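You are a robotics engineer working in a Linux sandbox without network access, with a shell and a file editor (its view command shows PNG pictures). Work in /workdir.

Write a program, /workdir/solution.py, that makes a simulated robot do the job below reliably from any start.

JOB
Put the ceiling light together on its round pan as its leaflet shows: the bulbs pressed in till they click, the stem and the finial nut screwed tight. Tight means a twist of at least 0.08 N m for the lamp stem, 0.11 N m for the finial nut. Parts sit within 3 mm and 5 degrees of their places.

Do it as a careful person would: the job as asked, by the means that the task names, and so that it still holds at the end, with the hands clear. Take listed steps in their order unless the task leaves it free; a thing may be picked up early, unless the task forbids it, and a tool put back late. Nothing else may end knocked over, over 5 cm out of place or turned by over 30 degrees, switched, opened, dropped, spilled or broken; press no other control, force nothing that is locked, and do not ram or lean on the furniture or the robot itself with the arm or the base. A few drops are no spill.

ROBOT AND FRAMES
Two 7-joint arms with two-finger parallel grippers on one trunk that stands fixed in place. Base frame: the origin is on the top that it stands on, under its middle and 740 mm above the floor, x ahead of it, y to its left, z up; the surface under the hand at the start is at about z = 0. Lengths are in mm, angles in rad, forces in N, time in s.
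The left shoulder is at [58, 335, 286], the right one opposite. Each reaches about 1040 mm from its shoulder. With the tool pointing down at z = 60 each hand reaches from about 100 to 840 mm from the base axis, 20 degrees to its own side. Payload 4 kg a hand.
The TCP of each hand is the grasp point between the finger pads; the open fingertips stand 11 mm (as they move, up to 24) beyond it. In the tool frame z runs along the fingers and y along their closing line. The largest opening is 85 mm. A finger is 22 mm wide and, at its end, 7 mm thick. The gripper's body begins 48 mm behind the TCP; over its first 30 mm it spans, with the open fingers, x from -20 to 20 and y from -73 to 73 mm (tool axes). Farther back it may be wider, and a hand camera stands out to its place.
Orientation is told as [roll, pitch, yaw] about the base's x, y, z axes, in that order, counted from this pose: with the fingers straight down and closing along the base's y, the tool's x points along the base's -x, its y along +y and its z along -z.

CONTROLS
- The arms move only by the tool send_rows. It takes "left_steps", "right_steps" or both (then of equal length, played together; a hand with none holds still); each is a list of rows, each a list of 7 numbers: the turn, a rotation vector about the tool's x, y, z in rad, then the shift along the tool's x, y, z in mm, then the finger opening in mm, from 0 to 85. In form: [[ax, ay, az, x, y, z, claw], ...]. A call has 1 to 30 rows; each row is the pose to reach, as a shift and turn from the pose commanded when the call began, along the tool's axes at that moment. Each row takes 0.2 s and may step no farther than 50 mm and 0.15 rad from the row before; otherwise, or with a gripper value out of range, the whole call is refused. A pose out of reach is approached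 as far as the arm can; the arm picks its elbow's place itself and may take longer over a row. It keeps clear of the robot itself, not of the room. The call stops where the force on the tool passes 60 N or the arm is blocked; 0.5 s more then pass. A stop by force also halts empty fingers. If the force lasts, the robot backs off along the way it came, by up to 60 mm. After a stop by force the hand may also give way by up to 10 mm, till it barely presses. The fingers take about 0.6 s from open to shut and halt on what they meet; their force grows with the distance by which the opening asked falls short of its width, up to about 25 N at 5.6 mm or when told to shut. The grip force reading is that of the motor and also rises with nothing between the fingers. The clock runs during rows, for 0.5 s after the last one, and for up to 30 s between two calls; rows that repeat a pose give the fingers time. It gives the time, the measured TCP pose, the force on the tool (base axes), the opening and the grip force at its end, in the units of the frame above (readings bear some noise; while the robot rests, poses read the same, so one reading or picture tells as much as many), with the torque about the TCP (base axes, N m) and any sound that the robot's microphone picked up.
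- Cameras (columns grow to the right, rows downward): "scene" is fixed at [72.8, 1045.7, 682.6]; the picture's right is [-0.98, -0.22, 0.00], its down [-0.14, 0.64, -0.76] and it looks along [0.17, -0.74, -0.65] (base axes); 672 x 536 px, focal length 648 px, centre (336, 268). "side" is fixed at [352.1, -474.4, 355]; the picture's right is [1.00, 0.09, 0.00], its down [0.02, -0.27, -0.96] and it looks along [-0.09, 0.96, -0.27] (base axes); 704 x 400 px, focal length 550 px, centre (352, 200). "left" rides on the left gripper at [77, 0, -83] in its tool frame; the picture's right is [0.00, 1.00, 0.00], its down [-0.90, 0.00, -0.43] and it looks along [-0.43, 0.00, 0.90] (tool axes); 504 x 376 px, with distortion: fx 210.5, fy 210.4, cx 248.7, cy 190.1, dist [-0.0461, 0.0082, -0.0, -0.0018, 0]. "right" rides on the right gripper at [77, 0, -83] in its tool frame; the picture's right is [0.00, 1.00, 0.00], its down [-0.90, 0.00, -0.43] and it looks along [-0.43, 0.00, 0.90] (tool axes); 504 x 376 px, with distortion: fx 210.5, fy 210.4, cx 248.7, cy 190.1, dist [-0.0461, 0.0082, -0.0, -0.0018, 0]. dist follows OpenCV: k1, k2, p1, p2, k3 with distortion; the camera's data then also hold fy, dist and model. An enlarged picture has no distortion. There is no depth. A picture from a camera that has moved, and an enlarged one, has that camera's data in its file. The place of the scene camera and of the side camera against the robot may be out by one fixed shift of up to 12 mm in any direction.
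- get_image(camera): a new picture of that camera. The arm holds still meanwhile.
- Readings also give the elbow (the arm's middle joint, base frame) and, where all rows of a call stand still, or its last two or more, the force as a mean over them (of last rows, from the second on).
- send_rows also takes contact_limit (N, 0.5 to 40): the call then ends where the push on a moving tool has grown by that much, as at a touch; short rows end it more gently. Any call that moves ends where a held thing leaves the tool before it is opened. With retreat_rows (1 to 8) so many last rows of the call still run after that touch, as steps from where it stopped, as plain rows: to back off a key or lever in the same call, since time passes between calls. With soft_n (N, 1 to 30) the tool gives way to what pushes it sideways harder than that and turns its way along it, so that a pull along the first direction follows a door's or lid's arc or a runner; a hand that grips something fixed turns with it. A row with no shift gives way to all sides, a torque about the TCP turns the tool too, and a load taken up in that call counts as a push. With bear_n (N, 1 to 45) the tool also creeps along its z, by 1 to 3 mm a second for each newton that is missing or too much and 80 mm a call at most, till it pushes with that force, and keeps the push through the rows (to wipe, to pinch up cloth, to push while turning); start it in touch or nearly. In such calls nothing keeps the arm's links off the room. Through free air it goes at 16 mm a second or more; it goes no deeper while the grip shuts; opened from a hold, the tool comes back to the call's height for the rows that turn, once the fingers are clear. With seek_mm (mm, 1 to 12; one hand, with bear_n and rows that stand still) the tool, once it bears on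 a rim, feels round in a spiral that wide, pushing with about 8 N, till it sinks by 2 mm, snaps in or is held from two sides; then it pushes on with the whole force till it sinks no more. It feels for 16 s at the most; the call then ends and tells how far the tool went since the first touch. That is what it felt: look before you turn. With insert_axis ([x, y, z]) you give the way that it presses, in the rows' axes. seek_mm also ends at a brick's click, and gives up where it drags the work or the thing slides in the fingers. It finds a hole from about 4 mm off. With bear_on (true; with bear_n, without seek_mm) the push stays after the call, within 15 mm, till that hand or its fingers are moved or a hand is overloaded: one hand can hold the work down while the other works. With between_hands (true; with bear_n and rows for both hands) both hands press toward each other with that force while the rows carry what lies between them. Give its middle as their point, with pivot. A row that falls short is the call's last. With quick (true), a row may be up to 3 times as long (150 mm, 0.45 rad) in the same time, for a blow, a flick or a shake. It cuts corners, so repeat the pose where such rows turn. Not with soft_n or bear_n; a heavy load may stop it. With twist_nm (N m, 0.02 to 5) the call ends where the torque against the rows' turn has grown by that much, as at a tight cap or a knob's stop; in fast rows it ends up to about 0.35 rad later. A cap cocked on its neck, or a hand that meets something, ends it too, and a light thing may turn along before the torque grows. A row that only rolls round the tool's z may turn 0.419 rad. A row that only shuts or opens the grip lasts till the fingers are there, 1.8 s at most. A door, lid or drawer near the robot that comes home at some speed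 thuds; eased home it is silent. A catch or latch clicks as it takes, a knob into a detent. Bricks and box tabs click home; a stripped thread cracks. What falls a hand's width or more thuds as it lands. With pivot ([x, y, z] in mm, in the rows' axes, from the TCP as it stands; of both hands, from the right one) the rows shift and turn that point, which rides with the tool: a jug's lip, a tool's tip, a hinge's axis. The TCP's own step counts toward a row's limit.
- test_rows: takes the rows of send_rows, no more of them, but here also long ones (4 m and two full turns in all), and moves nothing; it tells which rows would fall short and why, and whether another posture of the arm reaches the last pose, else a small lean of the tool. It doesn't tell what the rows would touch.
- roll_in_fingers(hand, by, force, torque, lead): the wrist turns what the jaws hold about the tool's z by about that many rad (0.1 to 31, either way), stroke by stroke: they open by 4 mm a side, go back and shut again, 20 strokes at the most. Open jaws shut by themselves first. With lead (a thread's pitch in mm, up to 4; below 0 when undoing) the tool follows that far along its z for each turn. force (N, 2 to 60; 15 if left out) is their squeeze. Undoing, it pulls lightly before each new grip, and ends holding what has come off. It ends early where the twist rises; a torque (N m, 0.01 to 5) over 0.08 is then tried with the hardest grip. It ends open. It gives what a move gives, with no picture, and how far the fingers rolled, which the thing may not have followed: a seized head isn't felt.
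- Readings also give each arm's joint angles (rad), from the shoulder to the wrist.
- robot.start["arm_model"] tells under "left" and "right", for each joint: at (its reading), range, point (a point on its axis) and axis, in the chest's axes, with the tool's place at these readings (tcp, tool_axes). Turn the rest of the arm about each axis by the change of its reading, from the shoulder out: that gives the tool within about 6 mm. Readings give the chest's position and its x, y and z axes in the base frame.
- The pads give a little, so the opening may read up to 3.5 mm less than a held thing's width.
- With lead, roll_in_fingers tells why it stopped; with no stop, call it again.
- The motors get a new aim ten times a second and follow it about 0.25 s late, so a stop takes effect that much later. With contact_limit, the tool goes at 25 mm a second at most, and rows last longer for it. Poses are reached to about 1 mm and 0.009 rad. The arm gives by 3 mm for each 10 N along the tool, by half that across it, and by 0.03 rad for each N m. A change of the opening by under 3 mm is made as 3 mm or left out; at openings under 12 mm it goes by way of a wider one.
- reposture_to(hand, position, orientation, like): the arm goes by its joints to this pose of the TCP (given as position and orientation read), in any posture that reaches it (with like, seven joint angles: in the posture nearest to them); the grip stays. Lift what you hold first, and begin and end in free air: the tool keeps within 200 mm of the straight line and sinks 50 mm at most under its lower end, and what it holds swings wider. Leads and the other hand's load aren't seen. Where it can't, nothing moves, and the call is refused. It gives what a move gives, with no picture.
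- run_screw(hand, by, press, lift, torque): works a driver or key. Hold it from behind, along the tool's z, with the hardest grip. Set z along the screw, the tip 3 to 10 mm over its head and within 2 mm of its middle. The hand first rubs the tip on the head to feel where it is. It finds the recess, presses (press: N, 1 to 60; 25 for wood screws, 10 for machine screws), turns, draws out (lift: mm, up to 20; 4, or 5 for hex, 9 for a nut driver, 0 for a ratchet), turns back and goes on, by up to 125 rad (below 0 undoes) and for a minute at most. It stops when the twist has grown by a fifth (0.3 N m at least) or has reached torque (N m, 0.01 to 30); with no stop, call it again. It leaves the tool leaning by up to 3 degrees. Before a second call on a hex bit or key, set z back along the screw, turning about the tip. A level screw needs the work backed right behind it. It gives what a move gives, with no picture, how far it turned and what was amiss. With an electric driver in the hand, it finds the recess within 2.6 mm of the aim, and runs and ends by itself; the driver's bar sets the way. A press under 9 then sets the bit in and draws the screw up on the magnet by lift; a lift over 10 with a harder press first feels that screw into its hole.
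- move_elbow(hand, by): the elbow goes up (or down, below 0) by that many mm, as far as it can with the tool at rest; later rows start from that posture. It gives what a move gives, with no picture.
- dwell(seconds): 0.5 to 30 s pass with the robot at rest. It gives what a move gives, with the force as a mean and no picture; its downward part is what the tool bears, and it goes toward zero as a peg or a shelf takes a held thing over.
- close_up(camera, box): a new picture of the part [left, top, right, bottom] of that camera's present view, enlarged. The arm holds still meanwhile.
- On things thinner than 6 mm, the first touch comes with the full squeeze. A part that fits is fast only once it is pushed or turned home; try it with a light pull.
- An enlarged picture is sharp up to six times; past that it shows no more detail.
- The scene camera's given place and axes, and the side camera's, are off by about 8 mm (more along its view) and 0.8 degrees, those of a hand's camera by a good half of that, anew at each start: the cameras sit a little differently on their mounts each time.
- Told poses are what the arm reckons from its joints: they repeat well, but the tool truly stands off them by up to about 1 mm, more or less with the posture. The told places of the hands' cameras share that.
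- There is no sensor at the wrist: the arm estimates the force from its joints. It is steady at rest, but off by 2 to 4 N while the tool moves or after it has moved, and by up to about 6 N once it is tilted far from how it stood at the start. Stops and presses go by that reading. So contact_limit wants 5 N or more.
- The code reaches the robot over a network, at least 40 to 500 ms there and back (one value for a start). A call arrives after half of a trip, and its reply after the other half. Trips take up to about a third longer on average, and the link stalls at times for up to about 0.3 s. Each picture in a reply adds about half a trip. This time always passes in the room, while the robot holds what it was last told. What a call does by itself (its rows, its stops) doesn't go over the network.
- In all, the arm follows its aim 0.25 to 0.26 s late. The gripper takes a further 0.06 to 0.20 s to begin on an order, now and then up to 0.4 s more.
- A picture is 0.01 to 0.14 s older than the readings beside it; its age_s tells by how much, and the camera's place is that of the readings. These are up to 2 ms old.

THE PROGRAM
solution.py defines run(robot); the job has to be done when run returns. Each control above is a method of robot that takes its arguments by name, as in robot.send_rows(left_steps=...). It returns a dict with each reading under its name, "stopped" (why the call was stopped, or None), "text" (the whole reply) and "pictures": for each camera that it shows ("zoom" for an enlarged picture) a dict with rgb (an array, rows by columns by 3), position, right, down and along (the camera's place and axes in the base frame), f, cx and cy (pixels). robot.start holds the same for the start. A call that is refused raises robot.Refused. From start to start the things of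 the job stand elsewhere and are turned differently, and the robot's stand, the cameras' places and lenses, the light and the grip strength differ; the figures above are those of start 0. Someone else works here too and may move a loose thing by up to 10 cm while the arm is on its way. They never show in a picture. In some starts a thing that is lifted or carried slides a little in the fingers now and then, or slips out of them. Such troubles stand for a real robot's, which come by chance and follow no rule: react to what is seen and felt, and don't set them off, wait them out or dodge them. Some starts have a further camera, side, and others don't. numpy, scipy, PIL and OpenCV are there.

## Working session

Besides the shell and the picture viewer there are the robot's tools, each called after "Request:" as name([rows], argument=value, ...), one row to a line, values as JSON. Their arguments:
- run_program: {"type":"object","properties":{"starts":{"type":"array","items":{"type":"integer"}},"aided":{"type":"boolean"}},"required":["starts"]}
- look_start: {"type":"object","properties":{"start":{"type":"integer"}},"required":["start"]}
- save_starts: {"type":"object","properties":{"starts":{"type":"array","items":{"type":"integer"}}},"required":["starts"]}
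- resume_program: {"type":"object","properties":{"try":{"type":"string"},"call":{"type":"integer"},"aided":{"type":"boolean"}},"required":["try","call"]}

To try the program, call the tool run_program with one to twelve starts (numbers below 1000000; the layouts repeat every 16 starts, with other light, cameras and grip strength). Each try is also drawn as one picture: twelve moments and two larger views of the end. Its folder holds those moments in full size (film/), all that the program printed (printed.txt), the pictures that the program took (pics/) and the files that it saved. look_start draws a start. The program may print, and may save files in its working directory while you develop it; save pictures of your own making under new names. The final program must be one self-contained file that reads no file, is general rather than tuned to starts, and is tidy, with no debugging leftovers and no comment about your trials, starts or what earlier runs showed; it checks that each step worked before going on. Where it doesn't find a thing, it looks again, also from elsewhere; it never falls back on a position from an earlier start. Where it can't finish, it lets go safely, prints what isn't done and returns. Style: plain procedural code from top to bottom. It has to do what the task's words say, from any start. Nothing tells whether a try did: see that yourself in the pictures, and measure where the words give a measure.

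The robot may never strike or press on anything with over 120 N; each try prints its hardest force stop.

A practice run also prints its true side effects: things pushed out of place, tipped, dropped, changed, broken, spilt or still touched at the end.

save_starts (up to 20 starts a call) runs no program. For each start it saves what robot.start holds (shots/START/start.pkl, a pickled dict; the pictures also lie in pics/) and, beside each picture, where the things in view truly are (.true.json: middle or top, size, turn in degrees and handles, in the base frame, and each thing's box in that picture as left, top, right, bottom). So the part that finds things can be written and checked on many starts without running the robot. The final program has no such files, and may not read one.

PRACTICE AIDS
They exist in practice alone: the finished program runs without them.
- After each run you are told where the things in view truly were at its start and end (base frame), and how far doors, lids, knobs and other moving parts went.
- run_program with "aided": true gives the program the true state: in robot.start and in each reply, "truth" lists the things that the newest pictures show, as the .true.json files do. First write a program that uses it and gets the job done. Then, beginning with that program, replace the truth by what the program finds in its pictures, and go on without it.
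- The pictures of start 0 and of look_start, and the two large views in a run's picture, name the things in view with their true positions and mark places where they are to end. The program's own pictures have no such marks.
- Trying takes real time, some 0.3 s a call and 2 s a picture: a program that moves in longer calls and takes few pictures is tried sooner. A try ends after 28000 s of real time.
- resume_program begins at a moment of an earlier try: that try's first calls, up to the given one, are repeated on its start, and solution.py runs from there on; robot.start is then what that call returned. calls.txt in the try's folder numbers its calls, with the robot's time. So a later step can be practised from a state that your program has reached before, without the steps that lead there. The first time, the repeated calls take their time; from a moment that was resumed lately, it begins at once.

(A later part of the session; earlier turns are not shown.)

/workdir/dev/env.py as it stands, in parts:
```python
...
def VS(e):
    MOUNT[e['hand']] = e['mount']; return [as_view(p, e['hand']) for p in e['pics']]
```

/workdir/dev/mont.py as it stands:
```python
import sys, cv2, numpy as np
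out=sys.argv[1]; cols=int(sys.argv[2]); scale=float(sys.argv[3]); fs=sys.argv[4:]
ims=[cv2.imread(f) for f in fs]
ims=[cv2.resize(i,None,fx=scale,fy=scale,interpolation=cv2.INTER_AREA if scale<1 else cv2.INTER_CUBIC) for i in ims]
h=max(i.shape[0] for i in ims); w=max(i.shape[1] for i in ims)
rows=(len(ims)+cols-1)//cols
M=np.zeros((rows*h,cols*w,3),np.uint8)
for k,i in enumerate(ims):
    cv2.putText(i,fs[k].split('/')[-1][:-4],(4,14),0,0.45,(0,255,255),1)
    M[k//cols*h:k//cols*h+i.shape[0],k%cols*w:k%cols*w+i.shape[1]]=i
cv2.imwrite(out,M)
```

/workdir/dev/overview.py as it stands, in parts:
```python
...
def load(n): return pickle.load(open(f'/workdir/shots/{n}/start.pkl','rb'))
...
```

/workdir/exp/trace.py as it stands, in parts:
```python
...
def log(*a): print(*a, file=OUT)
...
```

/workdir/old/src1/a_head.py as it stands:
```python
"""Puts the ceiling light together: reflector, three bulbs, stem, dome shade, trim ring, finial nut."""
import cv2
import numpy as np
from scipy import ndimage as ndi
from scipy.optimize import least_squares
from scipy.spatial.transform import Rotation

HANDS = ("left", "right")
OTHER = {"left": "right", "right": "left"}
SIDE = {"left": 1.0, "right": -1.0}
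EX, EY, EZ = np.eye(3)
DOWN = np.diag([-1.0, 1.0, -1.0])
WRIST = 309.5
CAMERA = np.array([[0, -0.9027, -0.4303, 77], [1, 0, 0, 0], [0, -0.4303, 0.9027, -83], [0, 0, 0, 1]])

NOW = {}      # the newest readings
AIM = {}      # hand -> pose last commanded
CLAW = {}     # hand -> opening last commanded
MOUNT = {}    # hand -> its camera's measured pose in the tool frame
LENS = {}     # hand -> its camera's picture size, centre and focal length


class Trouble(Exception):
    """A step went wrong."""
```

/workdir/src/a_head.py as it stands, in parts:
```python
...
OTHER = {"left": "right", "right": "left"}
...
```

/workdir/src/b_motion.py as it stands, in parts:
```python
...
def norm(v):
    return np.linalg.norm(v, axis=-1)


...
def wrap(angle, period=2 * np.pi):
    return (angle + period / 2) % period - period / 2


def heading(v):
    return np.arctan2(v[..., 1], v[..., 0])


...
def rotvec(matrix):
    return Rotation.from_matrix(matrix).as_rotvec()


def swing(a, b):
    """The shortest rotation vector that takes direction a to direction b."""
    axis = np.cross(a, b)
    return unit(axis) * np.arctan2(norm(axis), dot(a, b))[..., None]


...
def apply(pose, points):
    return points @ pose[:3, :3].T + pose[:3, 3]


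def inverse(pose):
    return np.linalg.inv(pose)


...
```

```bash
cd /workdir && cat > dev/bulb2.py <<'E'
exec(open('/workdir/dev/env.py').read())
import re
for run in sorted(glob.glob('/workdir/runs/' + sys.argv[1])):
    if not os.path.exists(run + '/log.pkl'): continue
    F = {e['name']: e for e in pickle.load(open(run + '/log.pkl', 'rb'))['fits']}
    L = open(run + '/log.txt').read().split('\n'); last = []; s = run[-11:]; back = False
    for i, l in enumerate(L):
        m = re.search(r'fit (f\S+sight_load) share (\S+)', l)
        if m: last.append(F[m.group(1)])
        if l.startswith('== hand_back'): back = True; s += ' BACK'
        if l.startswith("== pick ['bulb']") and not s.endswith('\n  '): s += '\n  '
        if l.strip().startswith('rel') and last:
            e = last[int(np.argmax([last[0]['share'], last[1]['share'] - .02, last[2]['share'] - .06]))]; last = []
            if [v['kind'] for v in e['load'].values()][0] != 'bulb': continue
            v = VS(e)[0]; eye = apply(inverse(e['pose']), v['camera'][:3, 3]); own = e['hand'] in e['load']
            h = e['hand'] if own else OTHER[e['hand']]
            rel = inverse(e['tools'][h]) @ e['pose']; b = e['load'][h]['pose']
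            d = np.degrees(wrap(rotvec(b[:3,:3].T @ rel[:3,:3])[2], np.pi))
            if eye[2] < 0 and own: s += f" {e['name'][:4]}g az{np.degrees(wrap(heading(eye), np.pi)):.0f}" + f" ROLLERR {d:.1f}" * back; back = False
            elif eye[2] < 0: s += f" v d{d:.1f}"
            else: s += f" own{e['share']:.2f} {h[0]} lean{np.degrees(np.arccos(-rel[2,2])):.0f} d{np.round(rel[:3,3] - b[:3,3], 1).tolist()} tilt{np.degrees(norm(swing(b[:3,2], rel[:3,2]))):.1f}"
        if l.strip().startswith('high bulb'): s += ' ' + l.split()[-1]
    print(s)
E
python3 dev/bulb2.py "027*"
```

```text
027_start48
   f131g az-19 v d-1.4 own0.85 l lean9 d[-1.1, 0.6, 2.4] tilt1.9 BACK f172g az8 ROLLERR -8.3 v d-0.6 own0.90 l lean9 d[-0.4, 0.4, 2.1] tilt1.5 8.3 11.1 8.2 1.8
   f242g az-13 v d-0.3 own0.85 r lean1 d[-1.8, 0.3, 3.8] tilt1.0 9.1 11.8 11.4 8.4 12.0 11.7 11.7 11.9 BACK f308g az6 ROLLERR -4.7 v d-0.1 own0.89 r lean1 d[1.0, -0.8, -0.2] tilt1.5 1.1
   f366g az-9 v d-0.3 own0.83 r lean7 d[-0.9, -0.1, 0.2] tilt0.1 2.4
027_start52
   f134g az-12 v d-0.8 own0.92 l lean1 d[-1.6, 0.2, 1.1] tilt1.2 BACK f177g az-4 ROLLERR 0.8 v d-0.9 own0.92 l lean1 d[-0.2, 0.1, 1.9] tilt0.9 1.4
   f235g az-16 v d-1.6 own0.84 l lean1 d[-0.7, -0.2, -0.3] tilt1.2 1.1
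   f272g az13 v d0.9 own0.79 r lean38 d[2.7, 1.4, 2.1] tilt2.1 8.9 11.3 11.8 2.4
027_start53
   f232g az27 v d0.8 own0.91 l lean1 d[-0.9, 0.1, 1.1] tilt0.8 BACK f278g az0 ROLLERR 0.7 v d-0.2 own0.89 l lean1 d[-0.2, -0.6, 0.9] tilt1.2 1.5
   f334g az30 v d1.2 own0.92 l lean1 d[-0.9, -1.5, 3.6] tilt1.1 1.8
   f462g az9 v d-0.6 own0.86 l lean16 d[-0.6, -0.2, 0.6] tilt1.5 10.9 8.9 11.3 11.3 11.3 11.0 11.3 11.5 BACK f527g az0 ROLLERR 1.0 v d-0.5 own0.84 l lean10 d[0.8, -0.4, 0.0] tilt2.3 0.9
027_start58
   f137g az-90 v d13.4 own0.92 l lean0 d[-0.8, -0.6, 0.1] tilt0.3 BACK f180g az-76 ROLLERR 75.4 v d-0.8 own0.94 l lean1 d[0.1, -0.4, -0.3] tilt0.9 1.3
   f218g az-19 v d-0.2 own0.73 r lean26 d[-0.0, 1.7, 2.1] tilt1.7 1.7
   f281g az-90 v d0.4 own0.88 l lean4 d[-2.0, -0.3, -1.2] tilt3.3 13.1 13.2 13.1 13.1 12.9 13.0 13.1 13.3 BACK f350g az78 ROLLERR -78.0 v d2.4 own0.92 l lean8 d[-0.1, -0.5, 0.8] tilt0.1 1.6
```

```bash
cd /workdir && grep -E "f137|f281|f180|f350" runs/027_start58/log.txt | cut -c1-150; cd runs/027_start58 && python3 ../../dev/mont.py ../../view/a.png 3 0.7 $(ls f137*jpg | head -2) $(ls f14[89]*jpg f150*jpg 2>/dev/null | head -1) $(ls f281*jpg | head -2) $(ls f350*jpg | head -2 | tail -1)
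```

```text
      fit f137_014_sight_load share 0.75 [380.3, -3.5, 215.4] [0.8, 68.9, 166.1] moved [-0.2, -0.2, 1.0]
      fit f137_015_sight_load share 0.67 [380.5, -2.2, 215.3] [-34.9, -35.2, -86.6] moved [-0.1, 0.1, -0.2]
      fit f137_016_sight_load share 0.67 [380.5, -2.2, 215.3] [-34.9, -35.2, -86.6] moved [-0.1, 0.1, -0.2]
      fit f180_027_sight_load share 0.61 [380.4, -4.5, 214.1] [-35.1, 34.6, 84.0] moved [-0.1, -0.3, -0.4]
      fit f180_028_sight_load share 0.66 [380.5, -2.6, 213.7] [-8.0, 62.0, 154.2] moved [0.0, 0.1, -0.3]
      fit f180_029_sight_load share 0.70 [380.5, -2.0, 213.6] [-7.7, 61.7, 154.7] moved [-0.0, -1.1, 0.1]
      fit f281_054_sight_load share 0.72 [380.0, -4.5, 215.5] [-0.7, 69.2, 165.6] moved [-0.0, -0.4, 0.2]
      fit f281_055_sight_load share 0.69 [380.0, -3.6, 215.4] [-37.3, -31.2, -74.7] moved [0.0, 0.4, 0.0]
      fit f281_056_sight_load share 0.69 [380.0, -3.6, 215.4] [-37.3, -31.2, -74.7] moved [0.0, 0.4, 0.0]
      fit f350_067_sight_load share 0.51 [380.4, -3.9, 213.7] [-32.3, 32.0, 85.6] moved [0.1, 0.2, -0.7]
      fit f350_068_sight_load share 0.72 [380.2, -11.4, 217.5] [-7.4, -68.6, -154.4] moved [-0.1, -5.2, 0.9]
      fit f350_069_sight_load share 0.71 [380.2, -11.4, 217.5] [-7.3, -68.6, -154.5] moved [-0.1, -2.3, 0.4]
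```

View /workdir/view/a.png

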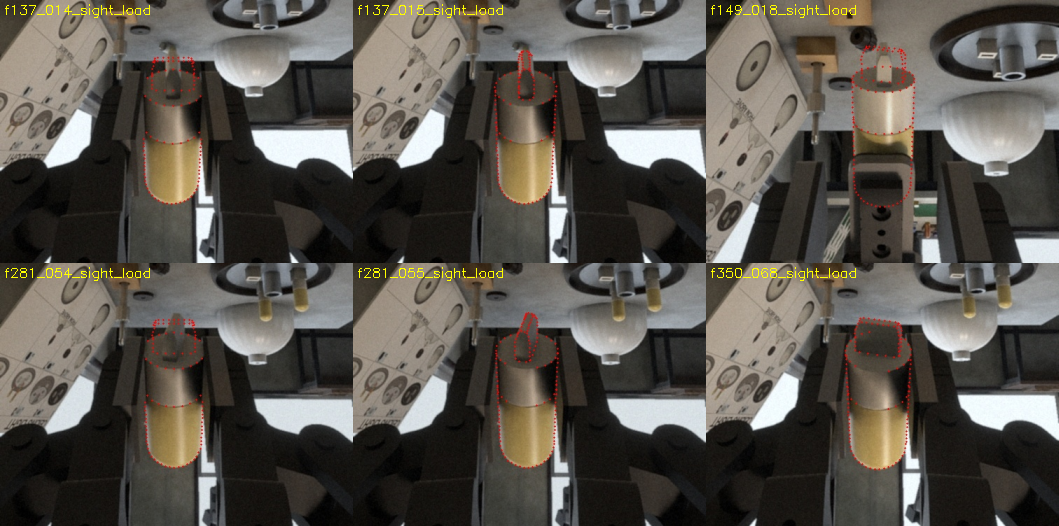

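```bash
cd /workdir; wc -l src/*.py; cat src/a_head.py src/b_motion.py
```

```text
   36 src/a_head.py
  215 src/b_motion.py
  161 src/c_vision.py
   36 src/d_calib.py
  165 src/e_parts.py
  137 src/f_survey.py
  103 src/g_world.py
  128 src/h_plan.py
  376 src/i_steps.py
   89 src/j_run.py
 1446 total
"""Puts the ceiling light together: reflector, three bulbs, stem, dome shade, trim ring, finial nut."""
from contextlib import suppress

import cv2
import numpy as np
from scipy.optimize import least_squares
from scipy.spatial import cKDTree
from scipy.spatial.transform import Rotation

HANDS = ("left", "right")
OTHER = {"left": "right", "right": "left"}
SIDE = {"left": 1.0, "right": -1.0}
EX, EY, EZ = np.eye(3)
DOWN = np.diag([-1.0, 1.0, -1.0])
WRIST = 309.5       # from the wrist to the TCP
SPAN = (246, 727)   # from the shoulder to the wrist
PLAY = 7            # by how much the fingers are opened wider than a part
TIME_LIMIT = 6000   # seconds after which no new step is begun
CAMERA = np.array([[0, -0.9027, -0.4303, 77], [1, 0, 0, 0], [0, -0.4303, 0.9027, -83], [0, 0, 0, 1]])

NOW = {}      # the newest readings
HEARD = []    # the sounds of each call
AIM = {}      # hand -> pose last commanded
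CLAW = {}     # hand -> opening last commanded
MOUNT = {}    # hand -> its camera's measured pose in the tool frame
LENS = {}     # hand -> its camera's picture size, centre and focal length
LOAD = {}     # hand -> the part that it holds: kind, pose in the tool frame, width between the pads
LOOSE = []    # the parts that lie about, each with its kind and pose
FITTED = []   # the kinds of the parts that are on the pan, each with its pose in the pan's frame
MISSED = []   # the tool poses at which a part could not be taken or fitted
ROOM = {}     # the pan's pose and whether it is lost, and the heights of all that is no part of the lamp


class Trouble(Exception):
    """A step went wrong."""


# ---------------------------------------------------------------- geometry

def vec(*values):
    return np.array(values, float)


def norm(v):
    return np.linalg.norm(v, axis=-1)


def dot(a, b):
    return (a * b).sum(-1)


def unit(v):
    return v / np.maximum(norm(v), 1e-9)[..., None]


def wrap(angle, period=2 * np.pi):
    return (angle + period / 2) % period - period / 2


def heading(v):
    return np.arctan2(v[..., 1], v[..., 0])


def level(angle):
    return vec(np.cos(angle), np.sin(angle), 0)


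def turn(rotvec):
    return Rotation.from_rotvec(rotvec).as_matrix()


def rotvec(matrix):
    return Rotation.from_matrix(matrix).as_rotvec()


def swing(a, b):
    """The shortest rotation vector that takes direction a to direction b."""
    axis = np.cross(a, b)
    return unit(axis) * np.arctan2(norm(axis), dot(a, b))[..., None]


def frame(origin, axes=np.eye(3)):
    pose = np.eye(4)
    pose[:3, :3], pose[:3, 3] = axes, origin
    return pose


def apply(pose, points):
    return points @ pose[:3, :3].T + pose[:3, 3]


def inverse(pose):
    return np.linalg.inv(pose)


def shifted(pose, shift):
    return frame(shift) @ pose


def backed(pose, distance):
    return shifted(pose, -distance * pose[:3, 2])


def at_height(pose, z):
    return shifted(pose, EZ * (z - pose[2, 3]))


def pointing_down(position, side, lean=0.0):
    """Tool pose with the camera on the given side (a heading); lean tips the wrist toward that side."""
    return frame(position, turn(EZ * (side + np.pi)) @ DOWN @ turn(-EY * lean))


# ---------------------------------------------------------------- moving the arms

def shoulder(hand):
    return vec(60, 330 * SIDE[hand], 286)


def told(hand):
    axes = Rotation.from_euler("xyz", NOW[hand + "_orientation"]).as_matrix() @ DOWN
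    return frame(NOW[hand + "_position"], axes)


def opening(hand):
    return NOW[hand + "_width"]


def force(hand):
    return vec(*NOW[hand + "_ft_force"])


def take_readings(reply):
    NOW.clear()
    NOW.update(reply)
    HEARD.append(str(reply.get("heard")))
    return reply


def wrist_of(hand, pose):
    return pose[..., :3, 3] - WRIST * pose[..., :3, 2] - shoulder(hand)


def lean_and_twist(hand, pose):
    """The tool's lean from plumb, and its turn from where the camera faces away from the shoulder."""
    lean = swing(-EZ, pose[..., :3, 2])
    side = heading(dot(turn(-lean), pose[..., None, :3, 0]))
    return lean, wrap(side - heading(pose[..., :3, 3] - shoulder(hand)))


def ease(hand, poses):
    """How far the arm is from its limits and from the parked other arm at each pose: 1 is ample, under 0 is out of reach."""
    wrist, (x, y, z) = wrist_of(hand, poses), poses[:, :3, :3].transpose(2, 0, 1)
    span, sideways = norm(wrist)[:, None], unit(np.cross(EZ, wrist))
    rise = np.arccos(np.clip((421 ** 2 + span ** 2 - 314 ** 2) / (2 * 421 * span), -1, 1))
    forearm = unit(wrist - 421 * (np.cos(rise) * unit(wrist) + np.sin(rise) * np.cross(unit(wrist), sideways)))
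    hinge = np.cross(forearm, z)
    swivel = np.arccos(np.clip(dot(unit(hinge), sideways), -1, 1))
    bend = np.arctan2(norm(hinge), dot(forearm, z))
    roll, twist = np.arctan2(dot(hinge, x), -dot(hinge, y)), lean_and_twist(hand, poses)[1]
    flat, other = wrist[:, :2], vec(88, -378 * SIDE[hand]) - shoulder(hand)[:2]
    gap = norm(flat * np.clip(flat @ other / dot(flat, flat), 0, 1)[:, None] - other)
    return np.min([(span[:, 0] - SPAN[0]) / 30, (SPAN[1] - span[:, 0]) / 30, (gap - 115) / 30,
                   (2.0 - swivel) / 0.6, (bend - 0.15) / 0.3, (1.95 - bend) / 0.3,
                   (2.9 - np.max(np.abs([roll, twist, roll - twist]), 0)) / 0.6], 0).clip(-1, 1)


def within_reach(hand, pose):
    """The pose, drawn in or pushed out at its height till the arm can take it."""
    wrist = wrist_of(hand, pose)
    flat, (least, most) = wrist * vec(1, 1, 0), np.sqrt(np.maximum(np.square(SPAN) - wrist[2] ** 2, 0))
    return shifted(pose, unit(flat) * (np.clip(norm(flat), least, most) - norm(flat)))


def straight(a, b, step=45.0):
    """Poses from a to b, one row apart."""
    shift, spin = b[:3, 3] - a[:3, 3], rotvec(b[:3, :3] @ a[:3, :3].T)
    count = int(max(1, np.ceil(norm(shift) / step), np.ceil(norm(spin) / 0.14)))
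    return [frame(a[:3, 3] + shift * k / count, turn(spin * k / count) @ a[:3, :3]) for k in range(1, count + 1)]


def across(hand, a, b):
    """Poses from a to b that keep off the robot's columns and turn the way the wrist can."""
    (lean_a, twist_a), (lean_b, twist_b) = lean_and_twist(hand, a), lean_and_twist(hand, b)
    count = int(2 + max(norm(b[:3, 3] - a[:3, 3]) / 40, (abs(twist_b - twist_a) + norm(lean_b - lean_a)) / 0.13))
    poses = []
    for s in np.arange(1, count + 1) / count:
        position = a[:3, 3] + s * (b[:3, 3] - a[:3, 3])
        for column in (shoulder(hand)[:2], np.zeros(2)):
            ends = [min(260, norm(end[:2, 3] - column)) for end in (a, b)]
            room = min(260, ends[0] + 400 * s, ends[1] + 400 * (1 - s))
            position[:2] = column + unit(position[:2] - column) * max(room, norm(position[:2] - column))
        side = heading(position - shoulder(hand)) + twist_a + s * (twist_b - twist_a)
        poses.append(frame(position, turn(lean_a + s * (lean_b - lean_a)) @ pointing_down(position, side)[:3, :3]))
    return poses


def rows_for(hand, poses):
    steps = [inverse(AIM[hand]) @ pose for pose in poses]
    return [[*map(float, rotvec(step[:3, :3])), *map(float, step[:3, 3]), float(CLAW[hand])] for step in steps]


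def play(robot, hand, poses, **options):
    """Runs the hand through the poses; returns why it stopped early, or None."""
    fine = [AIM[hand]]
    for pose in poses:
        fine += straight(fine[-1], pose, 49.0)
    for first in range(1, len(fine), 30):
        part = fine[first:first + 30]
        reply = take_readings(robot.send_rows(**{hand + "_steps": rows_for(hand, part)}, **options))
        short = next((key for key in reply if "out of reach" in key), None)
        off = inverse(part[-1]) @ told(hand)
        reached = not reply["stopped"] and norm(off[:3, 3]) < 3 and norm(rotvec(off[:3, :3])) < 0.02
        AIM[hand] = part[-1] if reached else told(hand)
        if hand in LOAD and opening(hand) < LOAD[hand]["width"] - 7:
            raise Trouble(f"the {LOAD.pop(hand)['kind']} slipped out of the {hand} hand")
        if reply["stopped"] or short:
            return reply["stopped"] or reply[short]
    return None


def move(robot, hand, *poses):
    """A move through free air."""
    stopped = play(robot, hand, poses)
    if stopped:
        raise Trouble(f"the {hand} arm stopped on its way: {stopped}")


def feel(robot, hand, goal, limit=6):
    """Goes slowly to the goal or to a touch; returns how far short it is."""
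    play(robot, hand, straight(AIM[hand], goal, 3.0), contact_limit=limit)
    return norm(AIM[hand][:3, 3] - goal[:3, 3])


def set_claw(robot, hand, width):
    """Opens or shuts the fingers; a change too small for the gripper is made by way of another opening."""
    if 0.3 < abs(width - CLAW[hand]) < 3.5:
        set_claw(robot, hand, width + PLAY if width < 75 else width - PLAY)
    CLAW[hand] = width
    play(robot, hand, [AIM[hand]] * 2)
    return opening(hand)


def unwind(robot, hand):
    """Turns the upper arm back to the middle of its range, if it can; the tool ends where it was."""
    pose, joints = AIM[hand], NOW[hand + "_joint angles"]
    like = [-SIDE[hand] * heading(pose[:3, 3] - shoulder(hand)), 0.2, 0, joints[3], 0, joints[5],
            -SIDE[hand] * lean_and_twist(hand, pose)[1]]
    angles = Rotation.from_matrix(pose[:3, :3] @ DOWN).as_euler("xyz")
    with suppress(robot.Refused):
        take_readings(robot.reposture_to(hand=hand, position=pose[:3, 3].tolist(), orientation=angles.tolist(),
                                         like=[float(angle) for angle in like]))
```

```bash
cd /workdir; cat src/i_steps.py
```

```text
# ---------------------------------------------------------------- getting about

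def lift_needed(hand, poses, heights):
    """For each pose, how much higher the hand and its load must be to pass well clear of the heights."""
    points = hand_points(CLAW[hand])
    if hand in LOAD:
        points = np.vstack([points, apply(LOAD[hand]["pose"], surface(PARTS[LOAD[hand]["kind"]]["profile"], 12))])
    return np.maximum(overlap(swollen(heights, 24), poses, points) + 25, 0)


def travel(robot, hand, goal):
    """Up, across and down to the goal, high enough to clear all that stands on the way."""
    start = AIM[hand]
    way = np.array([at_height(pose, 0) for pose in [start] + across(hand, start, goal)])
    z = max(start[2, 3], goal[2, 3], min(lift_needed(hand, way, np.maximum(heights_without(), 110)).max(), 330))
    sweep = abs(heading(goal[:3, 3] - shoulder(hand)) - heading(start[:3, 3] - shoulder(hand)))
    for leg in np.array_split(way[1:], 1 + int(sweep / 1.3)):
        poses = straight(AIM[hand], at_height(AIM[hand], z)) + [at_height(pose, z) for pose in leg]
        move(robot, hand, *[within_reach(hand, pose) for pose in poses])
        if abs(NOW[hand + "_joint angles"][2]) > 0.8:
            move(robot, hand, within_reach(hand, at_height(AIM[hand], max(z, 300))))
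            unwind(robot, hand)
    move(robot, hand, *[within_reach(hand, pose) for pose in straight(AIM[hand], goal)])


def park(robot, hand):
    rest = pointing_down(vec(260, 700 * SIDE[hand], 330), 0.9 * SIDE[hand])
    if norm(AIM[hand][:3, 3] - rest[:3, 3]) > 20:
        travel(robot, hand, rest)


def calibrate(robot, hand):
    set_claw(robot, hand, 85.0)
    for x, y in ((440, 200), (380, 330), (400, 50), (330, 480)):
        travel(robot, hand, pointing_down(vec(x, y * SIDE[hand], 270), 0.0, -0.55))
        if measure_mount(hand, gripper_pictures(robot, hand)):
            return park(robot, hand)
    raise Trouble(f"the {hand} camera couldn't make out its own fingers")


def survey(robot, shift):
    """Pictures of the whole table, taken by the empty hands."""
    views, hands = [], [hand for hand in HANDS if hand not in LOAD]
    for hand in HANDS:
        park(robot, hand)
    for hand in hands:
        ys = [680, 450, 225, 0, -225][:5 if len(hands) == 1 else 4 if hand == "left" else 3]
        for x, y in [(230, y) for y in ys] + [(480, y) for y in ys[::-1]]:
            travel(robot, hand, pointing_down(vec(x, y * SIDE[hand], 300) + shift, 0.0))
            views += [picture_of(robot, hand, box) for box in ((0, 0, 292, 218), (212, 0, 504, 218))]
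        park(robot, hand)
    add_tints(views)
    return views


# ---------------------------------------------------------------- close looks

def look_at(robot, hand, kind, pose):
    if kind == "dome":
        return look(robot, hand, apply(pose, length_of(kind) * EZ), 70)
    return look(robot, hand, middle(kind, pose), 20 + 1.2 * max(2 * radius_of(kind), length_of(kind) * (kind != "stem" or 0.7)))


def turned_about(pose, about, spin):
    return about @ frame(np.zeros(3), turn(spin)) @ inverse(about) @ pose


def glass_shows(view, pose):
    """How much yellower the picture is at a bulb's glass than at its cap."""
    cap, glass = np.log(sample(view["colour"], project(view, apply(pose, np.outer((17, 42), EZ)))) + 4) @ vec(0, 1, -1)
    return glass - cap


def sight_part(robot, hand, kind, pose):
    """The pose of a part that rests near the given one, from a close look."""
    view, outline_of, about = look_at(robot, hand, kind, pose), PARTS[kind]["outline"], frame(middle(kind, pose))
    wide, narrow, found = grid(steps(8, 0.8), steps(8, 0.8), [0]), grid(steps(4, 0.8), steps(4, 0.8), [0]), []
    if is_lying(pose):
        for end in (0, np.pi):
            start, _ = search_part([view], outline_of, [turned_about(pose, about, EZ * (end + a)) for a in steps(0.2, 0.05)], wide, 3.0)
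            found.append(search_part([view], outline_of, [rolled(start, a) for a in all_round(24)[:12]], narrow, 3.0))
        pose = max(found, key=lambda item: item[1] + (kind == "bulb") * glass_shows(view, item[0]))[0]
        about, shift, spin = levelled(pose) @ frame(length_of(kind) / 2 * EZ), (2, 1.5, 2), (0.03, 0.05, 0.1)
    else:
        pose, _ = search_part([view], outline_of, [rolled(pose, a) for a in steps(0.1 * (kind == "reflector"), 0.025)], wide, 3.0)
        about, shift, spin = frame(middle(kind, pose)), (2, 2, 1.5), (0.004, 0.004, 0.03)
    pose, share = fit_part([view], outline_of, pose, about, shift, spin)
    if share < 0.3:
        raise Trouble(f"the {kind} isn't where it was")
    return pose


def held_across(hand):
    return abs(LOAD[hand]["pose"][2, 2]) < 0.6


def sight_load(robot, hand, viewer=None, rolls=(0,)):
    """Measures how the held part sits in the fingers. Its roll is measured where there are rolls to choose from.
    The other hand's camera tells only how it is turned."""
    load = LOAD[hand]
    view = look_at(robot, viewer or hand, load["kind"], AIM[hand] @ load["pose"])
    tool = AIM[hand]
    before = tool @ load["pose"]
    along = unit(np.cross(np.cross(tool[:3, 1], before[:3, 2]), tool[:3, 1]))
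    pads = frame(apply(tool, 12 * EZ), np.array([np.cross(tool[:3, 1], along), tool[:3, 1], along]).T)

    def beside_pads(eye):
        outline = PARTS[load["kind"]]["outline"](eye)
        x, y, z = apply(load["pose"], outline[:, :3]).T
        return outline[(abs(x) > 12) | (abs(y) < load["width"] / 2 - 1) | (z > tip_of(load["width"]) + 4)]

    shifts = grid(steps(7.5, 0.75), steps(3 * bool(viewer), 1), np.arange(-6, 7 if viewer else 21, 0.75)) @ tool[:3, :3].T
    slid, _ = search_part([view], beside_pads, [rolled(before, roll) for roll in rolls], shifts, 3.0)
    tilts = [turned_about(frame(before[:3, 3], slid[:3, :3]), pads, a * EY) for a in steps(0.4 if held_across(hand) else 0.16, 0.04)]
    tilted, _ = search_part([view], beside_pads, tilts, shifts, 3.0)
    spread = (1.5, 1.5 if viewer else 0.3, 1.5), (0.004, 0.02, 0.05 * (len(rolls) > 1))
    fits = [fit_part([view], beside_pads, start, pads, *spread) for start in (before, slid, tilted)]
    pose, share = fits[np.argmax([fits[0][1], fits[1][1] - 0.02, fits[2][1] - 0.06])]
    if share < 0.25:
        raise Trouble(f"the {load['kind']} can't be made out in the {hand} hand")
    if viewer:
        pose = shifted(pose, pads[:3, 3] - apply(pose @ inverse(before), pads[:3, 3]))
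    load["pose"] = inverse(tool) @ pose


def sight_lamp(robot, hand, spot):
    """Measures the pan's pose, most exactly about the spot (in the pan's frame); its height only while the sockets show."""
    pan, solids = ROOM["pan"], [("pan", np.eye(4))] + FITTED
    hiding = FITTED + [(LOAD[hand]["kind"], inverse(pan) @ told(hand) @ LOAD[hand]["pose"])] if hand in LOAD else FITTED
    views = [look(robot, hand, apply(pan, 0.6 * spot[2] * EZ), 230), look(robot, hand, apply(pan, spot), 110 - spot[2] / 2)]
    pan, _ = search_part(views[:1], lambda eye: seen_of(solids, hiding, eye), [rolled(pan, a) for a in steps(0.15, 0.025)],
                         grid(steps(10, 1), steps(10, 1), [0]))
    rise = 0.5 * (len(FITTED) < 4)
    pan, share = fit_part(views[:1], lambda eye: seen_of(solids, hiding, eye), pan, pan, (2, 2, rise), (0, 0, 0.03), (4, 3, 2))
    if share < 0.3:
        ROOM["lost"] = True
        raise Trouble("the lamp isn't where it was")
    solids = [(kind, seat) for kind, seat in solids if kind in ("pan", "stem")]
    ROOM["pan"], _ = fit_part(views, lambda eye: seen_of(solids, hiding, eye), pan, pan, (1, 1, rise), (0, 0, 0.01), (6, 4, 3, 2))


# ---------------------------------------------------------------- taking and putting

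def grip(robot, hand, kind, pose, width):
    """Shuts the fingers on the part, whose pose in the tool frame is given."""
    if not -5 < set_claw(robot, hand, 0) - width < 3:
        set_claw(robot, hand, min(85, width + 2 * PLAY))
        raise Trouble(f"the {hand} hand didn't get hold of the {kind}")
    LOAD[hand] = {"kind": kind, "pose": pose, "width": opening(hand)}


def let_go(robot, hand, away):
    if hand in LOAD:
        set_claw(robot, hand, min(85, LOAD.pop(hand)["width"] + PLAY + 1))
    move(robot, hand, *[within_reach(hand, pose) for pose in straight(AIM[hand], shifted(AIM[hand], away))])


def pick(robot, kind):
    """Takes up a part of that kind; returns the hand, and the spot to take it to first, if any."""
    for _ in range(3):
        plans = [(plan(thing), thing) for thing in LOOSE if thing["kind"] == kind]
        if not plans:
            raise Trouble(f"no {kind} was seen")
        (total, hand, hold, width, spot), thing = min(plans, key=lambda item: item[0][0])
        if total > 30:
            raise Trouble(f"neither hand can get at the {kind}")
        park(robot, OTHER[hand])
        set_claw(robot, hand, width + PLAY)
        travel(robot, hand, shifted(levelled(thing["pose"]) @ hold, 70 * EZ))
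        before = thing["pose"]
        thing["pose"] = sight_part(robot, hand, kind, before)
        if norm(thing["pose"][:3, 3] - before[:3, 3]) < 6:
            break
    else:
        raise Trouble(f"the {kind} doesn't keep its place")
    goal = levelled(thing["pose"]) @ hold
    move(robot, hand, within_reach(hand, shifted(goal, 65 * EZ)))
    short = feel(robot, hand, goal)
    MISSED.append(goal)
    if short > 4:
        raise Trouble(f"the {hand} hand met something on its way down to the {kind}")
    grip(robot, hand, kind, inverse(shifted(goal, short * EZ)) @ goal @ inverse(hold), width)
    MISSED.pop()
    LOOSE[:] = [other for other in LOOSE if other is not thing]
    move(robot, hand, shifted(AIM[hand], 45 * EZ))
    return hand, spot


def put_down(robot, hand, spot=None):
    """Sets the held part on the table: on the spot, or else where there is room."""
    load, heights = LOAD[hand], heights_without()
    spots = free_spots(load["kind"], AIM[hand] @ load["pose"], heights) if spot is None else [spot]
    if not spots:
        raise Trouble(f"there is no room for the {load['kind']} on the table")
    spots = np.array([rolled(spot, a) for spot in spots for a in all_round(24 if is_lying(spot) else 1)])
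    goals = spots @ inverse(load["pose"])
    best = np.argmin(cost(hand, goals, load["width"], heights) + 2.5 * norm(lean_and_twist(hand, goals)[0]))
    park(robot, OTHER[hand])
    travel(robot, hand, shifted(goals[best], 30 * EZ))
    feel(robot, hand, shifted(goals[best], -10 * EZ))
    LOOSE.append({"kind": load["kind"], "pose": spots[best]})
    let_go(robot, hand, 60 * EZ)


# ---------------------------------------------------------------- from hand to hand
# One hand holds the part across its axis and sees its lower end; the other holds it along its axis.

def meeting_pose(hand):
    return pointing_down(vec(380, 0, 240), SIDE[hand] * np.pi / 2, np.pi / 4)


def crowding(crosswise, lengthwise, width):
    """For each pose of the hand that grips along the part, the cost of its nearness to the one that grips across it."""
    body, others = hand_points(width + 14), cKDTree(apply(crosswise, hand_points(width)))
    gaps = others.query([apply(pose, body[body[:, 2] < -10]) for pose in lengthwise])[0].min(1)
    return np.clip(20 - gaps, 0, None) / 2 + 0.2 * abs(lengthwise[:, :3, 1] @ crosswise[:3, 1])


def take_over(robot, giver, hold, width, side, slides=(0,)):
    """The other hand comes from that side and takes the part with that grip; the giver lets go and draws back."""
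    taker, kind, held = OTHER[giver], LOAD[giver]["kind"], AIM[giver] @ LOAD[giver]["pose"]
    set_claw(robot, taker, width + 14)
    travel(robot, taker, shifted(held @ hold, 70 * side))
    view, outline_of = look_at(robot, taker, kind, held), PARTS[kind]["outline"]
    shifts = grid(steps(6, 0.5), steps(6, 0.5), [0]) @ view["camera"][:3, :3].T
    seen, _ = search_part([view], outline_of, [backed(held, slide) for slide in slides], shifts, 3.0)
    seen, share = fit_part([view], outline_of, seen, frame(middle(kind, seen)), (1, 1, 1), (0, 0, 0))
    if share < 0.25:
        raise Trouble(f"the {taker} camera can't make out the {kind}")
    move(robot, taker, shifted(seen @ hold, 35 * side))
    short = feel(robot, taker, seen @ hold)
    if short > 4:
        raise Trouble(f"the hands didn't meet at the {kind}")
    grip(robot, taker, kind, inverse(shifted(seen @ hold, short * side)) @ seen, width)
    let_go(robot, giver, -60 * AIM[giver][:3, 2])


def hand_over(robot, giver):
    """Passes a part that is held across its axis to the other hand, in a grip that suits the lamp."""
    taker, kind = OTHER[giver], LOAD[giver]["kind"]
    park(robot, taker)
    travel(robot, giver, meeting_pose(giver))
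    sight_load(robot, giver, rolls=all_round(48)[:24 if kind == "bulb" else 1])
    tool, (grips, extra, widths) = AIM[giver], upright_grips(kind)
    held = tool @ LOAD[giver]["pose"]
    grips = shifted(grips, max(0, apply(inverse(held), apply(tool, 14 * EZ))[2] + 13 - PARTS[kind]["floor"]) * EZ)
    total = seat_costs(taker, kind, grips, heights_without()).min(0) + extra + crowding(tool, held @ grips, widths[0])
    total += strain(taker, held @ grips, 0) + strain(taker, shifted(held @ grips, 70 * held[:3, 2]), 0)
    take_over(robot, giver, grips[np.argmin(total)], widths[0], held[:3, 2])
    sight_load(robot, taker, giver, rolls=steps(0.3 * (kind == "bulb"), 0.1))
    park(robot, giver)


def hand_back(robot, giver):
    """Passes a bulb back, blade edge-on to the other hand's camera, so that it can be handed over afresh."""
    taker = OTHER[giver]
    meeting, (grips, _, widths) = meeting_pose(taker), lying_grips("bulb")
    helds = np.array([rolled(meeting @ inverse(grips[0]), a) for a in all_round(24)])
    tools = helds @ inverse(LOAD[giver]["pose"])
    best = np.argmin(strain(giver, tools, 0) + crowding(meeting, tools, widths[0]) + abs(helds[:, :3, 1] @ meeting[:3, 2]))
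    travel(robot, giver, tools[best])
    take_over(robot, giver, inverse(helds[best]) @ meeting, widths[0], -meeting[:3, 2], slides=(-4, 0, 4, 8, 12, 16))
    park(robot, giver)


# ---------------------------------------------------------------- fitting a part to the lamp

def tool_for(hand, seat, z):
    """The tool's pose with its load over the seat, at that height."""
    return ROOM["pan"] @ at_height(seat, z) @ inverse(LOAD[hand]["pose"])


def hover(robot, hand, seat):
    """Brings the held part over its seat, and measures the pan and the part there."""
    load = LOAD[hand]
    kind, way, before = load["kind"], SEATS[load["kind"]], load["pose"]
    lookout = tool_for(hand, seat, way["look"])
    if way["aside"]:
        sides = np.array([shifted(lookout, aside * lookout[:3, 1]) for aside in (way["aside"], -way["aside"])])
        lifts = lift_needed(hand, sides, heights_without())
        sides = np.array([within_reach(hand, shifted(side, lift * EZ)) for side, lift in zip(sides, lifts)])
        lookout = sides[np.argmin(lifts / 50 - ease(hand, sides))]
    travel(robot, hand, lookout)
    sight_lamp(robot, hand, at_height(seat, 140 if way["look"] > 140 else SOCKET_TOP)[:3, 3])
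    if way["aside"]:
        travel(robot, hand, tool_for(hand, seat, way["look"]))
    rolls = steps(0.15 * (kind == "reflector"), 0.05)
    sight_load(robot, hand, rolls=rolls)
    if kind == "bulb" and norm(load["pose"][:3, 3] - before[:3, 3]) > 7:
        raise Trouble("the bulb has slid in the fingers")
    if kind == "reflector":
        move(robot, hand, tool_for(hand, seat, way["entry"] + 4))
        sight_load(robot, hand, rolls=rolls)
        view = look(robot, hand, apply(ROOM["pan"], SOCKET_TOP * EZ), 200)
        ROOM["pan"], _ = fit_part([view], slots_outline, ROOM["pan"], ROOM["pan"], (1, 1, 0.5), (0, 0, 0.015), (4, 3, 2))


def set_on_lamp(robot, hand, seat):
    """Lowers the held part to its seat; while it stays high, tries again a little to the side."""
    kind = LOAD[hand]["kind"]
    way = SEATS[kind]
    for k in range(8):
        aim = shifted(rolled(seat, 0.12 * wrap(k, 3) * (kind == "bulb")), way["slack"] * np.sqrt(k) * level(2.4 * k))
        above = tool_for(hand, aim, way["entry"])
        move(robot, hand, within_reach(hand, at_height(above, AIM[hand][2, 3])), above)
        high = feel(robot, hand, tool_for(hand, aim, way["z"] - 9)) - 9
        if high < -6:
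            break
        if high < way["high"]:
            return
        move(robot, hand, at_height(AIM[hand], max(above[2, 3], AIM[hand][2, 3] + 4)))
    raise Trouble(f"the {kind} didn't go down into its place")


def press_home(robot, hand):
    for limit in (18, 26, 30):
        feel(robot, hand, shifted(AIM[hand], -9 * EZ), limit)
        if "snap" in HEARD:
            return
    raise Trouble("the bulb didn't click")


def twist(robot, hand, by, **options):
    reply = take_readings(robot.roll_in_fingers(hand=hand, by=float(by), force=20, lead=1.5 * float(np.sign(by)), **options))
    AIM[hand], CLAW[hand] = told(hand), opening(hand)
    return reply["stopped"], abs(reply["fingers rolled"])


def screw_tight(robot, hand):
    """Screws down the part that stands on its thread; if the twist doesn't rise when it should, takes it off again."""
    load, turned = LOAD.pop(hand), 0
    slid = max(0, inverse(load["pose"])[2, 3] - tip_of(load["width"]) - PARTS[load["kind"]]["floor"])
    for _ in range(5):
        stopped, angle = twist(robot, hand, 10, torque=SCREWED[load["kind"]]["torque"])
        turned += angle
        if stopped:
            break
        move(robot, hand, pointing_down(vec(*ROOM["pan"][:2, 3], AIM[hand][2, 3] - slid), heading(AIM[hand][:3, 0])))
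        slid = 0
    if not (stopped and "torque asked" in stopped and turned > 10):
        twist(robot, hand, -min(31, turned + 3))
        grip(robot, hand, load["kind"], load["pose"], load["width"])
        raise Trouble(f"the {load['kind']} didn't come tight")


def check_seated(robot, hand):
    """Looks at the part just let go; if it isn't at its seat, it counts as loose again."""
    kind, seat = FITTED[-1]
    sight_lamp(robot, hand, seat[:3, 3])
    pose = sight_part(robot, hand, kind, ROOM["pan"] @ seat)
    if norm(pose[:3, 3] - apply(ROOM["pan"], seat[:3, 3])) > 6:
        FITTED.pop()
        LOOSE.append({"kind": kind, "pose": pose})


def fit_load(robot, hand):
    """Puts the held part in its place on the lamp and makes sure of it."""
    kind = LOAD[hand]["kind"]
    park(robot, OTHER[hand])
    seat = seats(kind)[seat_costs(hand, kind, inverse(LOAD[hand]["pose"])[None], heights_without()).argmin()]
    MISSED.append(tool_for(hand, seat, seat[2, 3]))
    hover(robot, hand, seat)
    HEARD.clear()
    set_on_lamp(robot, hand, seat)
    if kind == "bulb" and "snap" not in HEARD:
        press_home(robot, hand)
    if kind in SCREWED:
        screw_tight(robot, hand)
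        seat = at_height(seat, SCREWED[kind]["z"])
    FITTED.append((kind, seat))
    MISSED.clear()
    let_go(robot, hand, 70 * EZ)
    if kind in ("reflector", "dome", "ring"):
        check_seated(robot, hand)
```

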